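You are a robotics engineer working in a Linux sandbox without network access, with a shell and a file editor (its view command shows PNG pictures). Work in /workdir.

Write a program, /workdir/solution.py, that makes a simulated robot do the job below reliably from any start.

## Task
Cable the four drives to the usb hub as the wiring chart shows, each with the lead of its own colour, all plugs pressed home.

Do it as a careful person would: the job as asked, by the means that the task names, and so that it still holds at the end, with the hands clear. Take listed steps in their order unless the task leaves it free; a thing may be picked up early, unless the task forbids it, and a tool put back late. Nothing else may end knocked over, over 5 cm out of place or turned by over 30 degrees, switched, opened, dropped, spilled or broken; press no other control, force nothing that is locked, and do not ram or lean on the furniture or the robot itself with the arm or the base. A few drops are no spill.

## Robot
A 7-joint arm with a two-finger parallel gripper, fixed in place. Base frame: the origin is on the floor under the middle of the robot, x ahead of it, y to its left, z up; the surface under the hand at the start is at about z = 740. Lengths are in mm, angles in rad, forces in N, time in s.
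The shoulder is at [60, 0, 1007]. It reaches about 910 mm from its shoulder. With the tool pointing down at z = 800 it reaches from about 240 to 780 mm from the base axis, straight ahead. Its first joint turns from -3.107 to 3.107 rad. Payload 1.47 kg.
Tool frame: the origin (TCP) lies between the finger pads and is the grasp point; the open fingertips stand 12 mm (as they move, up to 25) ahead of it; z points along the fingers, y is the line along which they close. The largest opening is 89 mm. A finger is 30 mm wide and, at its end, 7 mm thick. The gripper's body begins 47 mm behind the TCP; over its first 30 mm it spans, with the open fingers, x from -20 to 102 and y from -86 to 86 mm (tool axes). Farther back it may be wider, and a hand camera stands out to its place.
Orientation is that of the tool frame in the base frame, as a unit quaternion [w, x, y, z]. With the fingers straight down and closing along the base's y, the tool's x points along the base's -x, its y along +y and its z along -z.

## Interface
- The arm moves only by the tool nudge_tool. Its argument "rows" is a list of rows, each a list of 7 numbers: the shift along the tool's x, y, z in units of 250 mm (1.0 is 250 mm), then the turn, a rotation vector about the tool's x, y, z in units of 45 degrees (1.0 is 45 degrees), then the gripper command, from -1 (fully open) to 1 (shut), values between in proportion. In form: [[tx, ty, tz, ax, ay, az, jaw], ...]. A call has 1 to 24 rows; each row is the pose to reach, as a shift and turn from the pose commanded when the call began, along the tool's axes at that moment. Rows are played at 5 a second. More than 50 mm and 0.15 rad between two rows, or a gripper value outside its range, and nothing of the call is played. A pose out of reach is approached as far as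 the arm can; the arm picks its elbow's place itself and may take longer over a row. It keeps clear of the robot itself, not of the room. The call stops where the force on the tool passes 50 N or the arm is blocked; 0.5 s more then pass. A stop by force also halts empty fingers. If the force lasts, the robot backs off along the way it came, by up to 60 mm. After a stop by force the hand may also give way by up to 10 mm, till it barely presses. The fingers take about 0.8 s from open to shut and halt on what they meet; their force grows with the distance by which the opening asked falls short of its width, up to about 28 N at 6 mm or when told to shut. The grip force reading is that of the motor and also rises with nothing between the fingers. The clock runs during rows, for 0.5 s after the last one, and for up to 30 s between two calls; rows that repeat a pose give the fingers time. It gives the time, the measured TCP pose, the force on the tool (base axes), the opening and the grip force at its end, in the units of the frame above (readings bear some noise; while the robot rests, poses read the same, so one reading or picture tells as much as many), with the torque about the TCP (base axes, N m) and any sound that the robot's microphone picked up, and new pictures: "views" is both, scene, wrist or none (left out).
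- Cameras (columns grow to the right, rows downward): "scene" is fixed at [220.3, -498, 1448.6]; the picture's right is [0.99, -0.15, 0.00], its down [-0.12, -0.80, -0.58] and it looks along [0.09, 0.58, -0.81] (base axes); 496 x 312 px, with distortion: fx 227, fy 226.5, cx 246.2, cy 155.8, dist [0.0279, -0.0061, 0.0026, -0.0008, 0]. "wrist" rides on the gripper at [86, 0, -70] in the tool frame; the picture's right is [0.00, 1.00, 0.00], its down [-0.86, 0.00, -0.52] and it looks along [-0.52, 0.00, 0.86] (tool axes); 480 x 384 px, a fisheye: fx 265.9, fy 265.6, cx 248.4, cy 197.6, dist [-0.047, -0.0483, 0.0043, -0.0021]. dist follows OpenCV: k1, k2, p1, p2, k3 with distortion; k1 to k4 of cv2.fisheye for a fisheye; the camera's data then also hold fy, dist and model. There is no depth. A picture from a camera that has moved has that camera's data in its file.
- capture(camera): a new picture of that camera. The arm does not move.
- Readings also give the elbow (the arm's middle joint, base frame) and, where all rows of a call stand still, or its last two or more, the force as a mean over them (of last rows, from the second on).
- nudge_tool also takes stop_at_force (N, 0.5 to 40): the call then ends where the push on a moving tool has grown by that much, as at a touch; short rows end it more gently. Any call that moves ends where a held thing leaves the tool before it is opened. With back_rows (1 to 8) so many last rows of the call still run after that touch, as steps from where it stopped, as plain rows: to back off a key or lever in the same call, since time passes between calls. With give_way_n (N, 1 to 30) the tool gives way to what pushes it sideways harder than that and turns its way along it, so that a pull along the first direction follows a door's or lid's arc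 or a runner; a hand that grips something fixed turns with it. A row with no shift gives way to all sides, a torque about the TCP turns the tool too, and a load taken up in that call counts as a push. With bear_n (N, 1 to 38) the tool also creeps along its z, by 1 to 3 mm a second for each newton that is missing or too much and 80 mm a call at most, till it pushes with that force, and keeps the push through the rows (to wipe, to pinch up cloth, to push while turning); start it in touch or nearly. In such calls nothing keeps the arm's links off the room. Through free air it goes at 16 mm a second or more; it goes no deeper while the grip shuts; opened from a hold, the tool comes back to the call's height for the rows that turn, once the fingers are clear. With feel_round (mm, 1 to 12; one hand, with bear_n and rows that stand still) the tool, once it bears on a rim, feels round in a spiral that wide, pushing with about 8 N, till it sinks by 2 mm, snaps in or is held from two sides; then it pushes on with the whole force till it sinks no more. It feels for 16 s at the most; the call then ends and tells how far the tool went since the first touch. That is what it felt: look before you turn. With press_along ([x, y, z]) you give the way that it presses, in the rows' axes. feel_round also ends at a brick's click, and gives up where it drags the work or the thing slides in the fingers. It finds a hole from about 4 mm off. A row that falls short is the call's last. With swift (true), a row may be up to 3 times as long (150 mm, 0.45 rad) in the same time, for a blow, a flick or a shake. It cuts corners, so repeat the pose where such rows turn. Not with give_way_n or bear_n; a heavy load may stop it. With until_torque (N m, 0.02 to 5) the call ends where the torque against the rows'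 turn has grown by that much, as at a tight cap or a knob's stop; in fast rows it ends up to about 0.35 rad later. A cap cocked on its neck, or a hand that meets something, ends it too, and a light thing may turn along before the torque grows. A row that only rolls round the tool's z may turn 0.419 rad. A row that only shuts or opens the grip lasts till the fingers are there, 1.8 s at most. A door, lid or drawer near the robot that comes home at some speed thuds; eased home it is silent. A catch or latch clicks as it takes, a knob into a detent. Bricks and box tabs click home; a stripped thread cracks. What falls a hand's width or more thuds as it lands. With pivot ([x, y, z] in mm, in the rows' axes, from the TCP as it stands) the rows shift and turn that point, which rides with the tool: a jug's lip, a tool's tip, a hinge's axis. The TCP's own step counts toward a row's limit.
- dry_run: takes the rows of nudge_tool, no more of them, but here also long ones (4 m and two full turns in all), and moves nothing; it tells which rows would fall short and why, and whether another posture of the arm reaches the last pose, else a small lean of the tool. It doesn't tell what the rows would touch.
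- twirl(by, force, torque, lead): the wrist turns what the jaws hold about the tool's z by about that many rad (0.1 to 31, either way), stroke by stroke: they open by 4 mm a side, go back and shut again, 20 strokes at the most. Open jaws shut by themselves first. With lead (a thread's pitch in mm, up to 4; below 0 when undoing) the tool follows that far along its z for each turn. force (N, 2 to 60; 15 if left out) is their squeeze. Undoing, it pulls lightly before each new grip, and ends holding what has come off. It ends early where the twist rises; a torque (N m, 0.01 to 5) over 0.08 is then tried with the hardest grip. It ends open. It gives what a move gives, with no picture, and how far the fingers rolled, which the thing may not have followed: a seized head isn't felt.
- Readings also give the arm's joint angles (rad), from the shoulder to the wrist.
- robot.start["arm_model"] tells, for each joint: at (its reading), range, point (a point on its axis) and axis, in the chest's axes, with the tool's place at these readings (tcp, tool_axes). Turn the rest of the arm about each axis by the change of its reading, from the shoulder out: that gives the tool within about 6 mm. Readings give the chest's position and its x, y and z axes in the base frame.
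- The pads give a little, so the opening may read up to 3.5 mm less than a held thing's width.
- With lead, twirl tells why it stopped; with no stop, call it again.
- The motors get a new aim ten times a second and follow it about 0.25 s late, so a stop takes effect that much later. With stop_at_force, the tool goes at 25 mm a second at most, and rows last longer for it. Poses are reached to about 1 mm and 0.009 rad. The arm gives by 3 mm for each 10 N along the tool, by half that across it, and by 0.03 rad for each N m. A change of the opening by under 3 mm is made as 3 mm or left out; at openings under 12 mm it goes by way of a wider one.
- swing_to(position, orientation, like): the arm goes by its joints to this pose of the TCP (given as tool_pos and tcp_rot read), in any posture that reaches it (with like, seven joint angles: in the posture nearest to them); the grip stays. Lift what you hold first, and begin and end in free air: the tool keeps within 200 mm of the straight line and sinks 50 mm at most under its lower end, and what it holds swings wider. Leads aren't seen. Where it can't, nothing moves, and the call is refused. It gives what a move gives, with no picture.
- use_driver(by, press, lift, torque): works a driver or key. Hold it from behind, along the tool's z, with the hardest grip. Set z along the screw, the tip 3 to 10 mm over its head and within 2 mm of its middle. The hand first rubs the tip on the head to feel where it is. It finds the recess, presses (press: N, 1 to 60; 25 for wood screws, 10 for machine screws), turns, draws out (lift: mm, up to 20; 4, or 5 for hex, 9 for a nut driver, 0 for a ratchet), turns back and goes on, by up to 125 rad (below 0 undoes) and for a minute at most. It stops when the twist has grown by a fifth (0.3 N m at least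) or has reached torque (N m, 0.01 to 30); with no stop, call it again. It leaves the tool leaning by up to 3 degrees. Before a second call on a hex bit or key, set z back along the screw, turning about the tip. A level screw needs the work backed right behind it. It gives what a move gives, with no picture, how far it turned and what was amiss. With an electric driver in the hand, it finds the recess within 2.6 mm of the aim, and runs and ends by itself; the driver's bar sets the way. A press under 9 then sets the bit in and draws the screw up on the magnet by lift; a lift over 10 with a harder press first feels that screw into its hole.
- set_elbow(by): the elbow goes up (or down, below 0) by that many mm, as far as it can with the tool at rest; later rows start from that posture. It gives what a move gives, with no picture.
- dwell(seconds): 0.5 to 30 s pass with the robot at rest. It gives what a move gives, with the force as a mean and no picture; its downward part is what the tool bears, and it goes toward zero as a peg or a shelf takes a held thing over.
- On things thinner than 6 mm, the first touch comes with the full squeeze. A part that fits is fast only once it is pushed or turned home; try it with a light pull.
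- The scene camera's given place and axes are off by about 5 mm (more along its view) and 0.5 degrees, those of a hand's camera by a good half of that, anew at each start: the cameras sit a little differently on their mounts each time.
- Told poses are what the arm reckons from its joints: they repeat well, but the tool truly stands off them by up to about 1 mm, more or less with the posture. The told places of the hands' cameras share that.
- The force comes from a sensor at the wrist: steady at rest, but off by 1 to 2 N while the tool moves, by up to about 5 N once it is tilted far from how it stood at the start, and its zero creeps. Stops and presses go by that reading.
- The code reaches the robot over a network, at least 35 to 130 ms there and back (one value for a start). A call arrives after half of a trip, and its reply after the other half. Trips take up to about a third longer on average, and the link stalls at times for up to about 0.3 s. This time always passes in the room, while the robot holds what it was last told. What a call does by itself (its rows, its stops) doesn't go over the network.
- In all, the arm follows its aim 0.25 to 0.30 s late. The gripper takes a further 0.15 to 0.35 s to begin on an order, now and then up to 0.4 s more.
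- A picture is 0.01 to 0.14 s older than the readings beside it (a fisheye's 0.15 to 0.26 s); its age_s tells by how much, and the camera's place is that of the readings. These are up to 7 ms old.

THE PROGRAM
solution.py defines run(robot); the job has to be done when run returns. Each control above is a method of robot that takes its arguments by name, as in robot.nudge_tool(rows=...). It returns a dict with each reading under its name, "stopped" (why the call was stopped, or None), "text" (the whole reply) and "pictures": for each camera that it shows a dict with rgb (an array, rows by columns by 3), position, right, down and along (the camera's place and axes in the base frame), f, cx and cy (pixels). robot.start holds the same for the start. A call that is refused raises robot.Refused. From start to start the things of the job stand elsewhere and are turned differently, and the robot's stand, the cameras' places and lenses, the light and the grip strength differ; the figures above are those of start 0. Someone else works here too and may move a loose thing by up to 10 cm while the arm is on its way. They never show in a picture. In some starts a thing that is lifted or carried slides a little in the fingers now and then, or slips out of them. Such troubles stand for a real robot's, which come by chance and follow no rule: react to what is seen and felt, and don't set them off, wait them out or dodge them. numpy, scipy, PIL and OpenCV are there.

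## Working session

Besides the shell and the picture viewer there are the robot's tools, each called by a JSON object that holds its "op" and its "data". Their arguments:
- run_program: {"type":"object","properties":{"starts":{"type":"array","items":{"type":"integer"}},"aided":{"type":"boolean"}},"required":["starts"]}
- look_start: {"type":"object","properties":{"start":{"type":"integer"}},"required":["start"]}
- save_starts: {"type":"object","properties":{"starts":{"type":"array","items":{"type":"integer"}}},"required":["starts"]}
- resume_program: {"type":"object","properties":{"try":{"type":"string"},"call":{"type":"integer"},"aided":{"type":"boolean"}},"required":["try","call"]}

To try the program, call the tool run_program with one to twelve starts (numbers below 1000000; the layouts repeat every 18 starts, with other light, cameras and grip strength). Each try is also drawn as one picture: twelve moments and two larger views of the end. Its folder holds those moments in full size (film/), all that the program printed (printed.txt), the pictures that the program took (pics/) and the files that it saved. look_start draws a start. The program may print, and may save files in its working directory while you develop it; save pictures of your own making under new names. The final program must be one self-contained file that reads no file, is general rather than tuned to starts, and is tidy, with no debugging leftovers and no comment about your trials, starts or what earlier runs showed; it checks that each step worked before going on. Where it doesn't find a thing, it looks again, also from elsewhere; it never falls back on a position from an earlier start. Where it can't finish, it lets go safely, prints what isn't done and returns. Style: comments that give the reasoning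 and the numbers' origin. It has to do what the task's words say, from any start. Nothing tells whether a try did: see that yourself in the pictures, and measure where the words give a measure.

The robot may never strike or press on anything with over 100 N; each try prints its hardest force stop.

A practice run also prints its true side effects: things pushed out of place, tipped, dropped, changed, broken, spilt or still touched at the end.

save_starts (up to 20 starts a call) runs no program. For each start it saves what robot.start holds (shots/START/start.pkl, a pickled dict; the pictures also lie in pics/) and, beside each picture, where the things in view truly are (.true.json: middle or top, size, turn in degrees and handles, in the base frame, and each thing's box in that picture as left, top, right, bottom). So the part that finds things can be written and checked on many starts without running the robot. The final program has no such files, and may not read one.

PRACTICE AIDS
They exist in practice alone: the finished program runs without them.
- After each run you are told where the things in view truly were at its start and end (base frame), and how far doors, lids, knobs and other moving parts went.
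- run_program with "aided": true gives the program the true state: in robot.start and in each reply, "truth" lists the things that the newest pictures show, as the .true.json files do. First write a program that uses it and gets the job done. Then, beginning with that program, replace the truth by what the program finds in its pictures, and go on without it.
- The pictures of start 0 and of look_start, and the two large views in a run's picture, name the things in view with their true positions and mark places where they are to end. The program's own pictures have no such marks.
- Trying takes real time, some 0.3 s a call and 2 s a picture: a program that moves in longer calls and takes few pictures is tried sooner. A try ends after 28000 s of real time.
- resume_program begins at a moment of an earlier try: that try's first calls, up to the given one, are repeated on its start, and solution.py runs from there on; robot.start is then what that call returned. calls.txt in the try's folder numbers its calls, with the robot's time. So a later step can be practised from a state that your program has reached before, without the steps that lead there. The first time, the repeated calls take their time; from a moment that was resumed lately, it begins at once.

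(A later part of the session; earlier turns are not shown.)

```bash
cd /workdir && cat src/b_view.py
```

```text
# ---------------------------------------------------------------- pictures

class View:
    """One picture with its camera. `mount` corrects the told camera: a shift (mm) and a turn
    (mrad) in its own axes."""

    def __init__(self, picture, mount=np.zeros(6)):
        self.rgb = np.asarray(picture["rgb"])
        self.told = Pose(picture["position"], np.column_stack([picture[k] for k in ("right", "down", "along")]))
        self.focal = np.array([picture["f"], picture.get("fy", picture["f"])])
        self.centre = np.array([picture["cx"], picture["cy"]])
        self.dist = np.array(picture.get("dist", np.zeros(5)), float)
        self.fisheye = picture.get("model") == "fisheye"
        self.grey = self.rgb.astype(np.float32) @ np.float32([0.30, 0.59, 0.11])
        self.white = self.rgb.min(axis=2).astype(np.float32)
        self.paint, self.cable = colour_maps(self.rgb)
        self.depth = self.alike = None              # see Bench.shade
        self.remount(mount)

    def remount(self, mount):
        self.pose = self.told @ Pose(mount[:3], turn(mount[3:] / 1000))

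    def _radius(self, angle):
        return angle * np.polyval([*self.dist[3::-1], 1.0], angle * angle)

    def project(self, points):
        """Pixels of points; those outside the lens's field land far outside the picture."""
        x, y, z = np.moveaxis(self.pose.local(points), -1, 0)
        side = np.hypot(x, y) + 1e-9
        angle = np.arctan2(side, z)
        if self.fisheye:
            gain = self._radius(angle) / side
            u, v = x * gain, y * gain
        else:
            k1, k2, p1, p2, k3 = self.dist
            x, y = x / np.maximum(z, 1), y / np.maximum(z, 1)
            r2 = x * x + y * y
            gain = 1 + r2 * (k1 + r2 * (k2 + r2 * k3))
            u = x * gain + 2 * p1 * x * y + p2 * (r2 + 2 * x * x)
            v = y * gain + 2 * p2 * x * y + p1 * (r2 + 2 * y * y)
        pixels = np.stack([u, v], axis=-1) * self.focal + self.centre
        return np.where((angle < 1.05)[..., None], pixels, -1000.0)    # the fisheye's rim

    def rays(self, pixels):
        """Directions of the hand camera's pixels."""
        flat = (np.asarray(pixels, float) - self.centre) / self.focal
        angles = np.linspace(0, 1.25, 500)
        angle = np.interp(np.linalg.norm(flat, axis=-1), self._radius(angles), angles)[..., None]
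        return np.concatenate([unit(flat) * np.sin(angle), np.cos(angle)], axis=-1) @ self.pose.R.T

    def lookup(self, points):
        """Row and column of each point, and whether the camera has a free sight of it."""
        pixels = np.rint(self.project(points)).astype(int)
        inside = np.clip(pixels, 0, np.array(self.grey.shape[::-1]) - 1)
        row, column = inside[..., 1], inside[..., 0]
        nearer = np.linalg.norm(points - self.pose.p, axis=-1) < self.depth[row, column]
        return row, column, nearer & (pixels == inside).all(axis=-1)

    def pixel_size(self, point):
        return np.linalg.norm(point - self.pose.p) / self.focal[0]

    def flatten(self, image, plane, half_x, half_y, step):
        """`image` as it lies on the x-y plane of `plane`: columns along x, rows along y."""
        x, y = np.meshgrid(ticks(half_x, step), ticks(half_y, step))
        pixels = self.project(plane.at(np.stack([x, y, 0 * x], axis=-1))).astype(np.float32)
        return cv2.remap(image, pixels[..., 0], pixels[..., 1], cv2.INTER_LINEAR)


def ticks(half, step):
    n = int(round(half / step))
    return np.arange(-n, n + 1) * step


def colour_maps(rgb):
    """Two maps for each of COLOURS: how surely a pixel has that paint (0 to 1), and whether it may
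    be cable. Both go by ratios of channels, which do not change in shade."""
    darkest = rgb[::3, ::3].min(axis=2)
    haze = np.percentile(darkest[darkest > 3], 2)   # stray light, which the black fingers show
    image = np.maximum(rgb.astype(np.float32) - 0.6 * haze, 0) + 4     # 4 keeps the grain of black things colourless
    lit = image[::3, ::3][image[::3, ::3].min(axis=2) > 70]
    if len(lit):                                    # most of the room is grey: take out the cast
        image /= np.median(lit / lit.mean(axis=1, keepdims=True), axis=0) ** 0.7
    image = cv2.GaussianBlur(image, (0, 0), 0.5)
    glare = np.clip(image.max(axis=2) - 135, 0, 0.6 * image.min(axis=2))       # white light off a glossy face
    r, g, b = np.moveaxis(np.log(image - glare[..., None]), -1, 0)
    # Each bound lies midway between the plugs and the likest other thing (mat, card, floor).
    margins = (np.minimum(r - g - 0.55, r - b - 0.45),
               np.minimum(np.minimum(r, g) - b - 0.60, 2 * (0.45 - np.abs(r - g - 0.1))),
               np.minimum(1.5 * (g - (r + b) / 2 - 0.3), 2 * np.minimum(g - r - 0.15, g - b - 0.05)),
               np.minimum(b - r - 0.75, 2 * (b - g - 0.15)))
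    paint = np.clip(0.5 + np.stack(margins, axis=-1) / 0.5, 0, 1).astype(np.float32)
    # A cable is so thin that blur pales it: it counts where it is more tinted than its surroundings.
    tint = (r - (g + b) / 2) + 0.866j * (g - b)
    around = [cv2.medianBlur(np.uint8(np.clip(128 + 100 * part, 0, 255)), 21) / 100 - 1.28
              for part in (tint.real, tint.imag)]
    extra = tint - around[0] - 1j * around[1]
    cable = []
    for hue in np.radians([0, 50, 140, 215]):
        own, added = tint * np.exp(-1j * hue), extra * np.exp(-1j * hue)
        cable.append((own.real > 0.15) & (added.real > 0.22) & (np.abs(np.angle(added)) < 0.43))
    return paint, (np.stack(cable, axis=-1) & (rgb.max(axis=2) > 35)[..., None]) | (paint > 0.5)


def peak(score, step):
    """The best value of a map and its place from the map's middle, between the samples."""
    row, column = np.unravel_index(np.argmax(score), score.shape)
    place = []
    for line, i in ((score[row], column), (score[:, column], row)):
        between = 0.0
        if 0 < i < len(line) - 1:
            between = 0.5 * (line[i - 1] - line[i + 1]) / (line[i - 1] - 2 * line[i] + line[i + 1] - 1e-9)
        place.append((i + between - (len(line) - 1) / 2) * step)
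    return float(score[row, column]), np.array([*place, 0.0])


def best_turn(guess, degrees, score_map, step):
    """Search a pattern on the level plane `guess`, turned by each of `degrees`: (score, pose)."""
    found = []
    for angle in degrees:
        plane = Pose(guess.p, turn(UP * np.radians(angle)) @ guess.R)
        score, place = peak(score_map(plane), step)
        found.append((score, Pose(plane.at(place), plane.R)))
    return max(found, key=lambda f: f[0])


def find_bank(view, guess, reach, degrees):
    """Four bars side by side, one of each colour. The pose is that of their row of ports."""
    step = 3.0

    def score_map(plane):
        bars = cv2.blur(view.flatten(view.paint, plane, reach + 80, reach + 60, step),
                        (int(DRIVE_SIZE[0] / step), int(DRIVE_SIZE[1] / step)))
        slots = np.max([np.roll(bars, -int(x / step), axis=1) for x in PORT_X], axis=0)
        return slots.prod(axis=2) ** 0.25

    score, middle = best_turn(guess.shifted(guess.y * BANK_MIDDLE), degrees, score_map, step)
    return score, middle.shifted(-middle.y * BANK_MIDDLE)


def digit_picture(digit, height, step, half_x, half_y):
    """A white digit on black, laid out as View.flatten gives it."""
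    fine = 4
    size = (len(ticks(half_x, step)), len(ticks(half_y, step)))
    sheet = np.zeros((300, 300), np.uint8)
    cv2.putText(sheet, str(digit), (60, 240), cv2.FONT_HERSHEY_SIMPLEX, 8, 255, 32)
    x, y, w, h = cv2.boundingRect(sheet)
    scale = fine * height / step / h
    warp = [[scale, 0, fine * size[0] / 2 - scale * (x + w / 2)], [0, -scale, fine * size[1] / 2 + scale * (y + h / 2)]]
    large = cv2.warpAffine(sheet, np.array(warp), (fine * size[0], fine * size[1]))
    return cv2.GaussianBlur(cv2.resize(large, size, interpolation=cv2.INTER_AREA).astype(np.float32), (0, 0), 1.0)


def find_hub(view, guess, reach, degrees):
    """The numbers 1 to 4 in a row. The pose is that of the row of ports, x from 1 to 4."""
    digits = [digit_picture(d, DIGIT_HEIGHT, 1.0, 12, 11) for d in (1, 2, 3, 4)]

    def score_map(plane):
        flat = cv2.GaussianBlur(view.flatten(view.white, plane, reach + PORT_X[-1] + 12, reach + 11, 1.0), (0, 0), 0.7)
        parts = [flat[:, first:first + 2 * reach + 25] for first in (PORT_X - PORT_X[0]).astype(int)]
        return np.mean([cv2.matchTemplate(part, digit, cv2.TM_CCOEFF_NORMED) for part, digit in zip(parts, digits)], axis=0)

    score, middle = best_turn(guess.shifted(guess.y * DIGIT_Y), degrees, score_map, 1.0)
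    return score, middle.shifted(-middle.y * DIGIT_Y)


def port_map(view, plane, reach):
    """How well a port explains the picture round each place within `reach` (0 to 1). A port is a
    13 x 5.5 mm slot in a thin rim; either may glint or be dark, so both brightnesses are free."""
    half_x, half_y = 6.0, 10.0
    x, y = np.meshgrid(ticks(half_x, FINE), ticks(half_y, FINE))
    blur = 1.3 * view.pixel_size(plane.p)

    def patch(a, b):
        return (erf((a - x) / blur) + erf((a + x) / blur)) * (erf((b - y) / blur) + erf((b + y) / blur))

    shapes = np.stack([1 + 0 * x, x, y, patch(2.75, 6.5), patch(3.5, 7.25)], axis=-1)
    basis = np.linalg.qr(shapes.reshape(-1, 5))[0].T.reshape(5, *x.shape).astype(np.float32)
    flat = view.flatten(view.grey, plane, half_x + reach, half_y + reach, FINE)
    flat -= flat.mean()
    parts = [cv2.matchTemplate(flat, b, cv2.TM_CCORR) ** 2 for b in basis]
    whole = cv2.matchTemplate(flat * flat, np.ones_like(basis[0]), cv2.TM_CCORR) - sum(parts[:3])
    return (parts[3] + parts[4]) / (np.maximum(whole, 0) + 2.0 * x.size)     # the sum is for the grain


def port_pose(row, index):
    return row.shifted(row.x * PORT_X[index])


# Something flat by which a row is found: its place in the row's axes, and a function like port_map.
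Mark = collections.namedtuple("Mark", "place score_map")
PORTS = [Mark(np.array([x, 0, 0]), port_map) for x in PORT_X]


def print_mark(views, row, x, y, half_x, half_y):
    """A piece of print as the views show it. It can still be seen when plugs fill the ports."""
    patch = np.median([view.flatten(view.white, Pose(row.at([x, y, 0]), row.R), half_x, half_y, FINE) for view in views], axis=0)

    def score_map(view, plane, reach):
        flat = view.flatten(view.white, plane, half_x + reach, half_y + reach, FINE)
        return np.maximum(cv2.matchTemplate(flat, patch, cv2.TM_CCOEFF_NORMED), 0) ** 2

    return Mark(np.array([x, y, 0]), score_map)


def find_marks(view, guess, marks, reach, degrees):
    """The pose of a row from its marks."""
    return best_turn(guess, degrees, lambda plane: np.mean(
        [mark.score_map(view, Pose(plane.at(mark.place), plane.R), reach) for mark in marks], axis=0), FINE)


def sight_marks(view, row, marks, reach):
    """(place in the row, place seen) for those marks that the view shows clearly within `reach`."""
    _, row = find_marks(view, row, marks, reach, [0])
    seen = []
    for mark in marks:
        score, off = peak(mark.score_map(view, Pose(row.at(mark.place), row.R), 2.5), FINE)
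        if score > 0.55 and np.abs(off).max() < 2.3:        # other things score under 0.4
            seen.append((mark.place, row.at(mark.place + off)))
    return seen
```

```bash
cd /workdir && cat src/c_bench.py
```

```text
# ---------------------------------------------------------------- what is on the table

def calibrate(views, rows):
    """Fit the camera's mount and the two rows of ports to views from several sides. Gives these
    and the median miss in pixels."""
    sightings = [(view, name, np.array(sight_marks(view, row, PORTS, 12))) for view in views for name, row in rows.items()]
    sightings = [(view, name, seen[:, 0], view.project(seen[:, 1])) for view, name, seen in sightings if len(seen)]
    if len(sightings) < 6:
        raise Trouble("too few ports were seen to calibrate the camera")

    def rows_of(x):
        return {name: Pose.flat(row.p + [*x[6 + 3 * k:8 + 3 * k], 0], heading_of(row.x) + x[8 + 3 * k] / 100)
                for k, (name, row) in enumerate(rows.items())}

    def misses(x):
        now = rows_of(x)
        for view in views:
            view.remount(x[:6])
        gaps = [view.project(now[name].at(places)) - pixels for view, name, places, pixels in sightings]
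        return np.r_[np.concatenate(gaps).ravel(), x[:6] / [10, 10, 10, 20, 20, 20]]    # told: a few mm, mrad

    fit = least_squares(misses, np.zeros(12), loss="soft_l1", f_scale=0.5)
    return fit.x[:6], rows_of(fit.x), float(np.median(np.abs(misses(fit.x)[:-6])))


def blobs(view, colour, radius):
    """Rays to the middles of the colour's patches that a disc of `radius` pixels fits in."""
    mask = view.paint[..., colour] > 0.5
    if view.alike is not None:
        mask &= ~view.alike[..., colour]
    core = cv2.distanceTransform(mask.astype(np.uint8), cv2.DIST_L2, 5) >= radius
    _, _, _, middles = cv2.connectedComponentsWithStats(cv2.dilate(core.astype(np.uint8), np.ones((3, 3))))
    return view.rays(middles[1:])


def crossings(views, colour, radius, miss):
    """Places where rays to the colour's patches in two views pass within `miss` of each other."""
    found = []
    for (a, rays_a), (b, rays_b) in itertools.combinations([(v.pose.p, blobs(v, colour, radius(v))) for v in views], 2):
        for u, v in itertools.product(rays_a, rays_b):
            s, t = np.linalg.lstsq(np.column_stack([u, -v]), b - a, rcond=None)[0]
            apart = np.linalg.norm(a + s * u - b - t * v)
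            if apart < miss and min(s, t) > 60:
                found.append((apart, (a + s * u + b + t * v) / 2))
    return [place for _, place in sorted(found, key=lambda f: f[0])]


def read_chart(views, bank):
    """The chart's box, and for each colour the index of its hub port. Each colour's line runs from
    a square (the drive) down to a tab, which stands over the number of its port."""
    tabs, squares = [], []
    for colour in range(4):
        marks = [p for p in crossings(views, colour, lambda view: 3.3, 4)
                 if bank.local(p)[1] > 140 and abs(bank.local(p)[0]) < 280 and bank.local(p)[2] > -55]
        if len(marks) < 2:
            raise Trouble(f"the chart's {COLOURS[colour]} line was not seen")
        tabs.append(min(marks, key=lambda p: p[2]))
        squares.append(max(marks, key=lambda p: p[2]))
    tabs, squares = np.array(tabs), np.array(squares)
    across = np.linalg.svd((tabs - tabs.mean(axis=0)) * [1, 1, 0])[2][0]
    across *= np.sign(across @ bank.x)
    normal = unit(np.cross(across, np.median(squares, axis=0) - np.median(tabs, axis=0)))
    sheet = Pose(tabs.mean(axis=0), np.column_stack([across, np.cross(normal, across), normal]))
    digits = [digit_picture(d, 36, 2.0, 20, 24) for d in (1, 2, 3, 4)]      # 36 mm high, 31 under the tabs
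    likeness = np.array([[max(cv2.matchTemplate(view.flatten(view.grey, Pose(tab - 31 * sheet.y, sheet.R), 30, 34, 2.0),
                                                digit, cv2.TM_CCOEFF_NORMED).max() for view in views)
                          for digit in digits] for tab in tabs])
    ports = max(itertools.permutations(range(4)), key=lambda order: likeness[range(4), order].sum())
    if likeness[range(4), ports].min() < 0.4 or np.ptp(tabs[:, 2]) > 25:
        raise Trouble("the chart's numbers could not be read")
    DBG('chart', likeness.round(2).tolist(), sheet.p, sheet.y)
    return Box((-240, -85, -10), (180, 245, 0), sheet), list(ports)         # the board, from the tabs' middle


def outline_distance(view, plug, pixels):
    """How far (in pixels) each pixel lies outside the outline of the plug's coloured parts: its
    body, and its neck, which tapers into the first, still straight piece of cable."""
    spots = view.project(plug.at(np.vstack([PLUG_BODY.corners(), PLUG_TAIL + [NECK, 0, 0], PLUG_TAIL - [NECK, 0, 0]])))
    hull = spots[cv2.convexHull(spots[:8].astype(np.float32), returnPoints=False)[:, 0]]
    outward = unit(np.roll(hull, -1, axis=0) - hull)[:, ::-1] * [1, -1]
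    to_body = (outward @ pixels.T - (outward * hull).sum(axis=1, keepdims=True)).max(axis=0)
    a, along = spots[8], spots[9] - spots[8]
    share = np.clip((pixels - a) @ along / (along @ along + 1e-9), 0, 1)
    radius = np.interp(share, [0, 0.6], [3.2, CABLE_RADIUS]) / view.pixel_size(plug.at(PLUG_TAIL))
    return np.minimum(to_body, np.hypot(*(pixels - a - np.outer(share, along)).T) - radius)


@dataclasses.dataclass(order=True)
class Match:
    """A plug's pose, with its mean overlap in the views that show it. The greater is the better."""
    overlap: float
    views: int
    plug: Pose = dataclasses.field(compare=False)


class PlugFit:
    """Matches a plug's outline to the paint round one place in several views."""

    def __init__(self, views, colour, place):
        self.windows = []
        for view in views:
            size = view.pixel_size(place)
            offsets = ticks(30 / size, max(1, int(1.2 / size)))
            pixels = np.rint(view.project(place)) + np.stack(np.meshgrid(offsets, offsets), axis=-1).reshape(-1, 2)
            pixels = pixels[((pixels >= 0) & (pixels < view.grey.shape[::-1])).all(axis=1)]
            column, row = pixels.astype(int).T
            paint = view.paint[row, column, colour]
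            covered = (paint < 0.5) & np.delete(view.cable[row, column], colour, axis=1).any(axis=1)
            telling = ((view.depth[row, column] > np.linalg.norm(place - view.pose.p))
                       & ~view.alike[row, column, colour] & ~covered)
            if telling.sum() > 0.15 * len(offsets) ** 2:
                self.windows.append((view, pixels[telling], paint[telling]))

    def _outside(self, plug, bloat):
        return [outline_distance(view, plug, pixels) - bloat for view, pixels, _ in self.windows]

    @staticmethod
    def _drawn(outside):
        return np.clip(0.5 - outside / 2.5, 0, 1)

    def overlaps(self, plug, bloat=0.0):
        """Shared area over joint area, for each view that has either. Paint that lies over 5 mm
        off is taken for the lead's own cable."""
        shares = []
        for outside, (view, _, paint) in zip(self._outside(plug, bloat), self.windows):
            drawn, paint = self._drawn(outside), paint * (outside < 5 / view.pixel_size(plug.p))
            joint = np.maximum(drawn, paint).sum()
            if joint > 60:
                shares.append(np.minimum(drawn, paint).sum() / joint)
        return shares or [0.0]

    def shows(self, plug):
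        """Whether a view has a free sight of most of the plug's body."""
        axis = plug.at([(-x, 0, PLUG_THICK / 2) for x in np.linspace(SHELL, SHELL + BODY, 8)])
        return any(view.lookup(axis)[2].mean() > 0.7 for view, _, _ in self.windows)

    def score(self, plug):
        return np.mean(self.overlaps(plug))

    def nearest(self, plug):
        """The pose, or one shifted and turned on the level where the plug has plainly moved."""
        if self.score(plug) > 0.6:
            return plug
        middle, turned = plug.at(PLUG_MIDDLE), [turn(UP * angle) @ plug.R for angle in ticks(0.6, 0.3)]
        return max((Pose(middle + [x, y, 0] - R @ PLUG_MIDDLE, R) for x in ticks(15, 5) for y in ticks(15, 5) for R in turned),
                   key=self.score)

    def refine(self, plug, shifts, turns, ground=None):
        """The best Match from shifting along and turning about the given base directions, with the
        plug resting on the height `ground` if that is given. The last unknown is the blur's
        bloating of the paint."""
        middle = plug.at(PLUG_MIDDLE)
        shifts, turns = np.reshape(shifts, (-1, 3)), np.reshape(turns, (-1, 3))

        def moved(x):
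            R = turn(x[len(shifts):-1] @ turns / 15) @ plug.R
            return Pose(middle + x[:len(shifts)] @ shifts - R @ PLUG_MIDDLE, R)

        def misses(x):
            gaps = [self._drawn(outside) - paint for outside, (_, _, paint) in zip(self._outside(moved(x), x[-1]), self.windows)]
            floating = 0 if ground is None else lowest(moved(x)) - ground
            return np.concatenate([*gaps, 0.1 * x[:-1], [1.5 * x[-1], 6 * floating]])

        x = least_squares(misses, np.zeros(len(shifts) + len(turns) + 1), max_nfev=15, ftol=2e-3, x_scale=3.0).x
        overlaps = self.overlaps(moved(x), np.clip(x[-1], -1.5, 1.5))
        return Match(np.mean(overlaps), len(overlaps), moved(x))


def lowest(plug):
    return plug.at(PLUG_CORNERS)[:, 2].min()


def plug_at(middle, heading, dip=0.0, roll=0.0):
    R = Rotation.from_euler("ZYX", [heading, dip, roll]).as_matrix()
    return Pose(middle - R @ PLUG_MIDDLE, R)


def standing(port, way=1):
    """A plug with its tip on a port's mouth; `way` (1 or -1) says which way round."""
    return Pose(port.p, np.column_stack([-UP, way * port.y, way * port.x]))


class Bench:
    """What is known of the table and the things on it."""

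    def __init__(self, rows):
        self.rows = rows                            # "hub", "bank": the pose of its row of ports
        self.table = rows["hub"].p[2] - HUB_SIZE[2]
        self.port_of = {}                           # "hub", "bank": for each colour its port's index
        self.prints = {}                            # "hub", "bank": its marks other than the ports
        self.chart = None
        self.seated = set()                         # (colour, row name)
        self.strays = 0                             # of these, so many have been heard to come out
        self.cables = [np.zeros((0, 3)) for _ in COLOURS]
        self.plugs = [[] for _ in COLOURS]          # the loose ones

    @property
    def site(self):
        """Axes on the table under the hub's ports: x to the right, y away from the robot."""
        hub, bank = self.rows["hub"], self.rows["bank"]
        return Pose.flat([*hub.p[:2], self.table], heading_of(hub.x + bank.x))

    def port(self, colour, name):
        return port_pose(self.rows[name], self.port_of[name][colour])

    def open_ports(self, colour):
        return [name for name in self.rows if (colour, name) not in self.seated]

    def fixed_end(self, colour):
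        """The lead's plug that is home, if it has one."""
        return next((standing(self.port(c, name)).shifted(-UP * SHELL) for c, name in self.seated if c == colour), None)

    def other_cables(self, colour):
        return np.vstack(self.cables[:colour] + self.cables[colour + 1:])

    def drive(self, index):
        w, d, h = DRIVE_SIZE
        return Box((-w / 2, BANK_MIDDLE - d / 2, -h), (w / 2, BANK_MIDDLE + d / 2, 0), port_pose(self.rows["bank"], index))

    def housings(self):
        (w, d, h), (rack_w, rack_d, rack_h) = HUB_SIZE, RACK_SIZE
        return [Box((-w / 2, HUB_MIDDLE - d / 2, -h), (w / 2, HUB_MIDDLE + d / 2, 0), self.rows["hub"]),
                Box((-rack_w / 2, BANK_MIDDLE - rack_d / 2, -DRIVE_SIZE[2]),
                    (rack_w / 2, BANK_MIDDLE + rack_d / 2, rack_h - DRIVE_SIZE[2]), self.rows["bank"])]

    def solids(self):
        half = np.array([PLUG_THICK, PLUG_WIDTH]) / 2
        plugs = [Box((*-half, 0), (*half, BODY + NECK), self.port(*seat)) for seat in self.seated]
        return self.housings() + [self.drive(i) for i in range(4)] + plugs + ([self.chart] if self.chart else [])

    def room(self, points):
        """Distance from each point to the nearest solid thing (the table aside), or to the ends of
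        the stretch of table that the outlooks cover."""
        return np.min([490 - np.abs(self.site.local(points)[..., 0])] + [box.distance(points) for box in self.solids()], axis=0)

    def ground(self, point):
        """Height of the surface under a point."""
        tops = [box.pose.p[2] for box in [self.housings()[0]] + [self.drive(i) for i in range(4)]
                if box.distance(np.array([*point[:2], box.pose.p[2] - 5])) < 0]
        return max([self.table] + tops)

    def read_drives(self, view):
        """Which drive has which colour."""
        shares = np.array([view.flatten(view.paint, self.drive(i).pose.shifted(self.rows["bank"].y * 20), 6, 10, 1.0)
                           .mean(axis=(0, 1)) for i in range(4)])
        self.port_of["bank"] = shares.argmax(axis=0).tolist()
        if sorted(self.port_of["bank"]) != [0, 1, 2, 3]:
            raise Trouble("the drives' colours could not be told apart")

    def shade(self, view, tool, gap):
        """Note in the view how far each pixel sees (depth), and where a drive or the chart has the
        colour of a lead (alike)."""
        height, width = view.grey.shape
        grid = np.stack(np.meshgrid(np.arange(0.5, width, 2), np.arange(0.5, height, 2)), axis=-1)
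        rays = view.rays(grid.reshape(-1, 2))

        def reach(boxes, grown):
            ranges = np.min([box.range_from(view.pose.p, rays, grown) for box in boxes], axis=0)
            return np.minimum(ranges, 1e4).astype(np.float32)

        def whole(values):
            return cv2.resize(values.reshape(grid.shape[:2]), (width, height), interpolation=cv2.INTER_NEAREST)

        hand = [Box((-20, -60, -100), (20, 60, -47), tool)]
        for side, (thick, end) in itertools.product((-1, 1), ((7.5, FINGER_TIP), (12, 4), (22, -16), (45, -28))):
            inner, outer = sorted((side * gap / 2, side * (gap / 2 + thick)))
            hand.append(Box((-FINGER_HALF, inner, -50), (FINGER_HALF, outer, end), tool))
        drives = [reach([self.drive(i)], 2.5) for i in self.port_of["bank"]]
        chart = reach([self.chart], 0)
        depth = np.min([reach(hand, 1) - 8, reach(self.housings(), 1), chart, *drives], axis=0) + 8
        view.depth = whole(depth * (rays @ view.pose.z > np.cos(0.98)))
        view.alike = np.stack([whole(np.minimum(drive, chart)) < 1e3 for drive in drives], axis=-1)

    def note_prints(self, views):
        self.prints = {name: [print_mark(views, row, x, *PRINT[name]) for x in PORT_X] for name, row in self.rows.items()}

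    def update(self, views, pops):
        """Note where everything is now. `pops` plugs have been heard to leave a port since the last time."""
        for name in self.rows:
            self.follow_row(views, name)
        self.strays += pops
        for count, seat in sorted(((self.shown_empty(views, *seat), seat) for seat in self.seated), reverse=True):
            if count >= (2 if self.strays else 5):  # a cable across a plug can look like a mouth
                self.seated.remove(seat)
                self.strays = max(self.strays - 1, 0)
        self.cables = [self.trace_cable(views, colour) for colour in range(4)]
        self.plugs = [self.find_plugs(views, colour) for colour in range(4)]

    def shown_empty(self, views, colour, name):
        """How many of the views show that no plug is in a port: on the hub there is no paint where it
        would stand; on a drive, which has the same paint, the bare mouth is seen."""
        def paint(view, pose):
            return view.flatten(view.paint, pose, 1, 2, 1.0).max(axis=2)

        port = self.port(colour, name)
        if name == "hub":
            body = port.shifted(UP * 0.75 * BODY)
            return sum(view.lookup(body.p)[2] and paint(view, body).max() < 0.3 for view in views)
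        return sum(port_map(view, port, 2).max() > 0.55 and paint(view, port).min() < 0.6 for view in views)

    def follow_row(self, views, name):
        """Find a row again by its marks, searching widely if it has been moved."""
        marks = self.prints[name] + [PORTS[i] for c, i in enumerate(self.port_of[name]) if (c, name) not in self.seated]

        def fitted(row):
            """The count of sightings that agree, and the pose that they agree on."""
            def moved(x):
                return Pose.flat(row.p + [x[0], x[1], 0], heading_of(row.x) + x[2] / 100)

            def misses(x):
                return np.r_[np.ravel(moved(x).at(seen[:, 0]) - seen[:, 1]), 0.1 * x]

            seen = np.reshape([entry for view in views for entry in sight_marks(view, row, marks, 10)], (-1, 2, 3))
            best = moved(least_squares(misses, np.zeros(3), loss="soft_l1", f_scale=0.5).x)
            return np.sum(np.linalg.norm(best.at(seen[:, 0]) - seen[:, 1], axis=1) < 1.5), best

        count, row = fitted(self.rows[name])
        if count < 2 * len(views):
            finder = find_hub if name == "hub" else find_bank
            for view in views:
                _, found = finder(view, self.rows[name], 130, range(-30, 31, 3))
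                count, row = max((count, row), fitted(find_marks(view, found, marks, 15, range(-6, 7))[1]), key=lambda f: f[0])
            DBG('  searched', name, self.rows[name].local(row.p), count)
        DBG2('  row', name, count)
        if count >= 4:
            self.rows[name] = row

    def trace_cable(self, views, colour):
        """Points of a lead. Each of its pixels is tried at all heights; a height holds where no
        other view sees bare ground there and at least one sees the lead too."""
        heights = self.table + np.arange(CABLE_RADIUS, 250, 2.5)
        masks = [view.cable[..., colour] & ~view.alike[..., colour] & (view.depth > 140) for view in views]
        anything = [cv2.dilate(view.cable.any(axis=2).astype(np.uint8), np.ones((3, 3))) > 0 for view in views]
        found = [np.zeros((0, 3))]
        for view, mask in zip(views, masks):
            inward = cv2.distanceTransform(mask.astype(np.uint8), cv2.DIST_L2, 3)
            spine = np.argwhere((inward > 1.2) & (inward >= cv2.dilate(inward, np.ones((3, 3)))))
            rays = view.rays(spine[::1 + len(spine) // 400, ::-1])
            rays = rays[rays[:, 2] < -0.3]
            ranges = (heights - view.pose.p[2]) / rays[:, 2:]
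            points = view.pose.p + rays[:, None] * ranges[..., None]
            votes = np.where(ranges > 60, 0, -9)
            for other, own, any_colour in zip(views, masks, anything):
                if other is not view:
                    row, column, seen = other.lookup(points)
                    votes += seen * (own[row, column] - 9 * ~any_colour[row, column])
            best = (votes == votes.max(axis=1, keepdims=True)) & (votes > 0)
            first, last = best.argmax(axis=1), len(heights) - 1 - best[:, ::-1].argmax(axis=1)
            lying = best[:, 0] | best[:, 1]
            sure = best.any(axis=1) & (lying | (last - first <= 8))
            found.append(points[np.arange(len(rays)), np.where(lying, 0, (first + last) // 2)][sure])
        points = np.vstack(found)
        return points[cKDTree(points).query_ball_point(points, 6.0, return_length=True) >= 6]    # no stray specks

    def resting(self, plug):
        return lowest(plug) < self.ground(plug.p) + 1

    def settle(self, fit, plug):
        """Refine a plug's pose. The pictures' depth is unsure and they hardly show a roll, so the
        plug is taken as resting squarely on the ground, and further as lying flat, unless that fits
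        them clearly worse."""
        free = fit.refine(plug, np.eye(3), np.eye(3))
        ground = self.ground(free.plug.p)
        if lowest(free.plug) > ground + 12:
            return free
        middle, heading, dip = free.plug.at(PLUG_MIDDLE), heading_of(free.plug.x), np.arcsin(-free.plug.x[2])
        simple = max(fit.refine(plug_at(middle, heading, dip, roll), np.eye(3), [UP, level(heading + np.pi / 2)], ground)
                     for roll in (0, np.pi / 2))
        if simple.plug.x[2] > -0.15:
            flat = fit.refine(plug_at([*middle[:2], ground + PLUG_THICK / 2], heading), np.eye(3)[:2], UP)
            simple = flat if flat.overlap > simple.overlap - 0.05 else simple
        return simple if simple.overlap > free.overlap - 0.07 or lowest(free.plug) < ground - 1 else free

    def pin_down(self, fit, plug, rolls=(0, -0.6, 0.6, np.pi / 2)):
        """Refine a plug's whole pose, from views good enough for that."""
        match = max(fit.refine(plug @ Pose(np.zeros(3), turn([roll, 0, 0])), np.eye(3), np.eye(3)) for roll in rolls)
        ground = self.ground(match.plug.p)
        return fit.refine(match.plug, np.eye(3), np.eye(3), ground) if lowest(match.plug) < ground + 3 else match

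    def right_way_round(self, views, colour, plug, refine):
        """The best of the Matches that `refine` makes of a plug as it is turned end for end and back.
        The outline tells the ends apart, and so does the cable, which leaves at the tail."""
        distances = [cv2.distanceTransform(np.uint8(~view.cable[..., colour] | view.alike[..., colour]), cv2.DIST_L2, 3)
                     for view in views]

        def bareness(pose):
            """How far (mm, up to 12) the cable is from the line behind the tail; unseen, it is taken as half that."""
            points, gaps = pose.at([(-x, 0, 0) for x in np.arange(PLUG_LENGTH, PLUG_LENGTH + 16, 2)]), [[6.0] * 4]
            buried = np.maximum(self.table - points[:, 2], 0)
            for view, distance in zip(views, distances):
                row, column, seen = view.lookup(points)
                gap = np.minimum(distance[row, column] * view.pixel_size(pose.p) + 2 * buried, 12)
                gaps.append(gap[seen & ~view.alike[row, column, colour]])
            return np.concatenate(gaps).mean()

        matches = [refine(plug)]
        for _ in range(2):
            plug = matches[-1].plug
            matches.append(refine(Pose(plug.at(2 * PLUG_MIDDLE), plug.R * [-1, -1, 1])))
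        DBG2('    ends', [(round(m.overlap, 2), round(bareness(m.plug), 1)) for m in matches])
        return max(matches, key=lambda match: match.overlap - 0.03 * bareness(match.plug))

    def find_plugs(self, views, colour):
        """The loose plugs of one colour that the views show, the surest first."""
        def radius(view):                           # wider than the cable, thinner than a plug
            return 3.0 * view.focal[0] / (1.15 * (view.pose.p[2] - self.table))

        def plausible(place, known):
            """The drive and the seated plug of this colour have parts that look like a loose plug."""
            x, y, z = self.site.local(place)
            return (abs(x) < 420 and -250 < y < 420 and z > -60 and all(np.linalg.norm(place - p) > 14 for p in known)
                    and self.drive(self.port_of["bank"][colour]).distance(place) > 18
                    and not (fixed and np.linalg.norm(place - fixed.at(PLUG_MIDDLE)) < 35))

        if not self.open_ports(colour):
            return []
        fixed, places = self.fixed_end(colour), crossings(views, colour, radius, 7)
        for view in views:
            places += [view.pose.p + ray * (self.table + 5 - view.pose.p[2]) / ray[2]
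                       for ray in blobs(view, colour, radius(view)) if ray[2] < -0.3]
        tried, found = [], []
        for place in places:
            if not plausible(place, tried):
                continue
            fit = PlugFit(views, colour, place)
            starts = [max((plug_at(place, heading, dip, roll) for heading in np.radians(range(0, 360, 30))), key=fit.score)
                      for dip, roll in ((0, 0), (0, 1.5), (0.6, 0), (1.2, 0))]
            if max(map(fit.score, starts)) < 0.4:
                continue
            match = max(fit.refine(start, np.eye(3), np.eye(3)) for start in (starts[0], max(starts[1:], key=fit.score)))
            if match.overlap > 0.5:
                match = self.right_way_round(views, colour, match.plug, functools.partial(self.settle, fit))
            tried.append(place)
            fresh = plausible(match.plug.at(PLUG_MIDDLE), [plug.at(PLUG_MIDDLE) for _, plug in found])
            if fresh and match.views >= (2 if self.resting(match.plug) else 3) and match.overlap > 0.64:
                found.append((match.overlap + 0.05 * match.views, match.plug))
            DBG2('  plug?', COLOURS[colour], self.site.local(place), round(match.overlap, 2), match.views)
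        return [plug for _, plug in sorted(found, key=lambda f: -f[0])]
```

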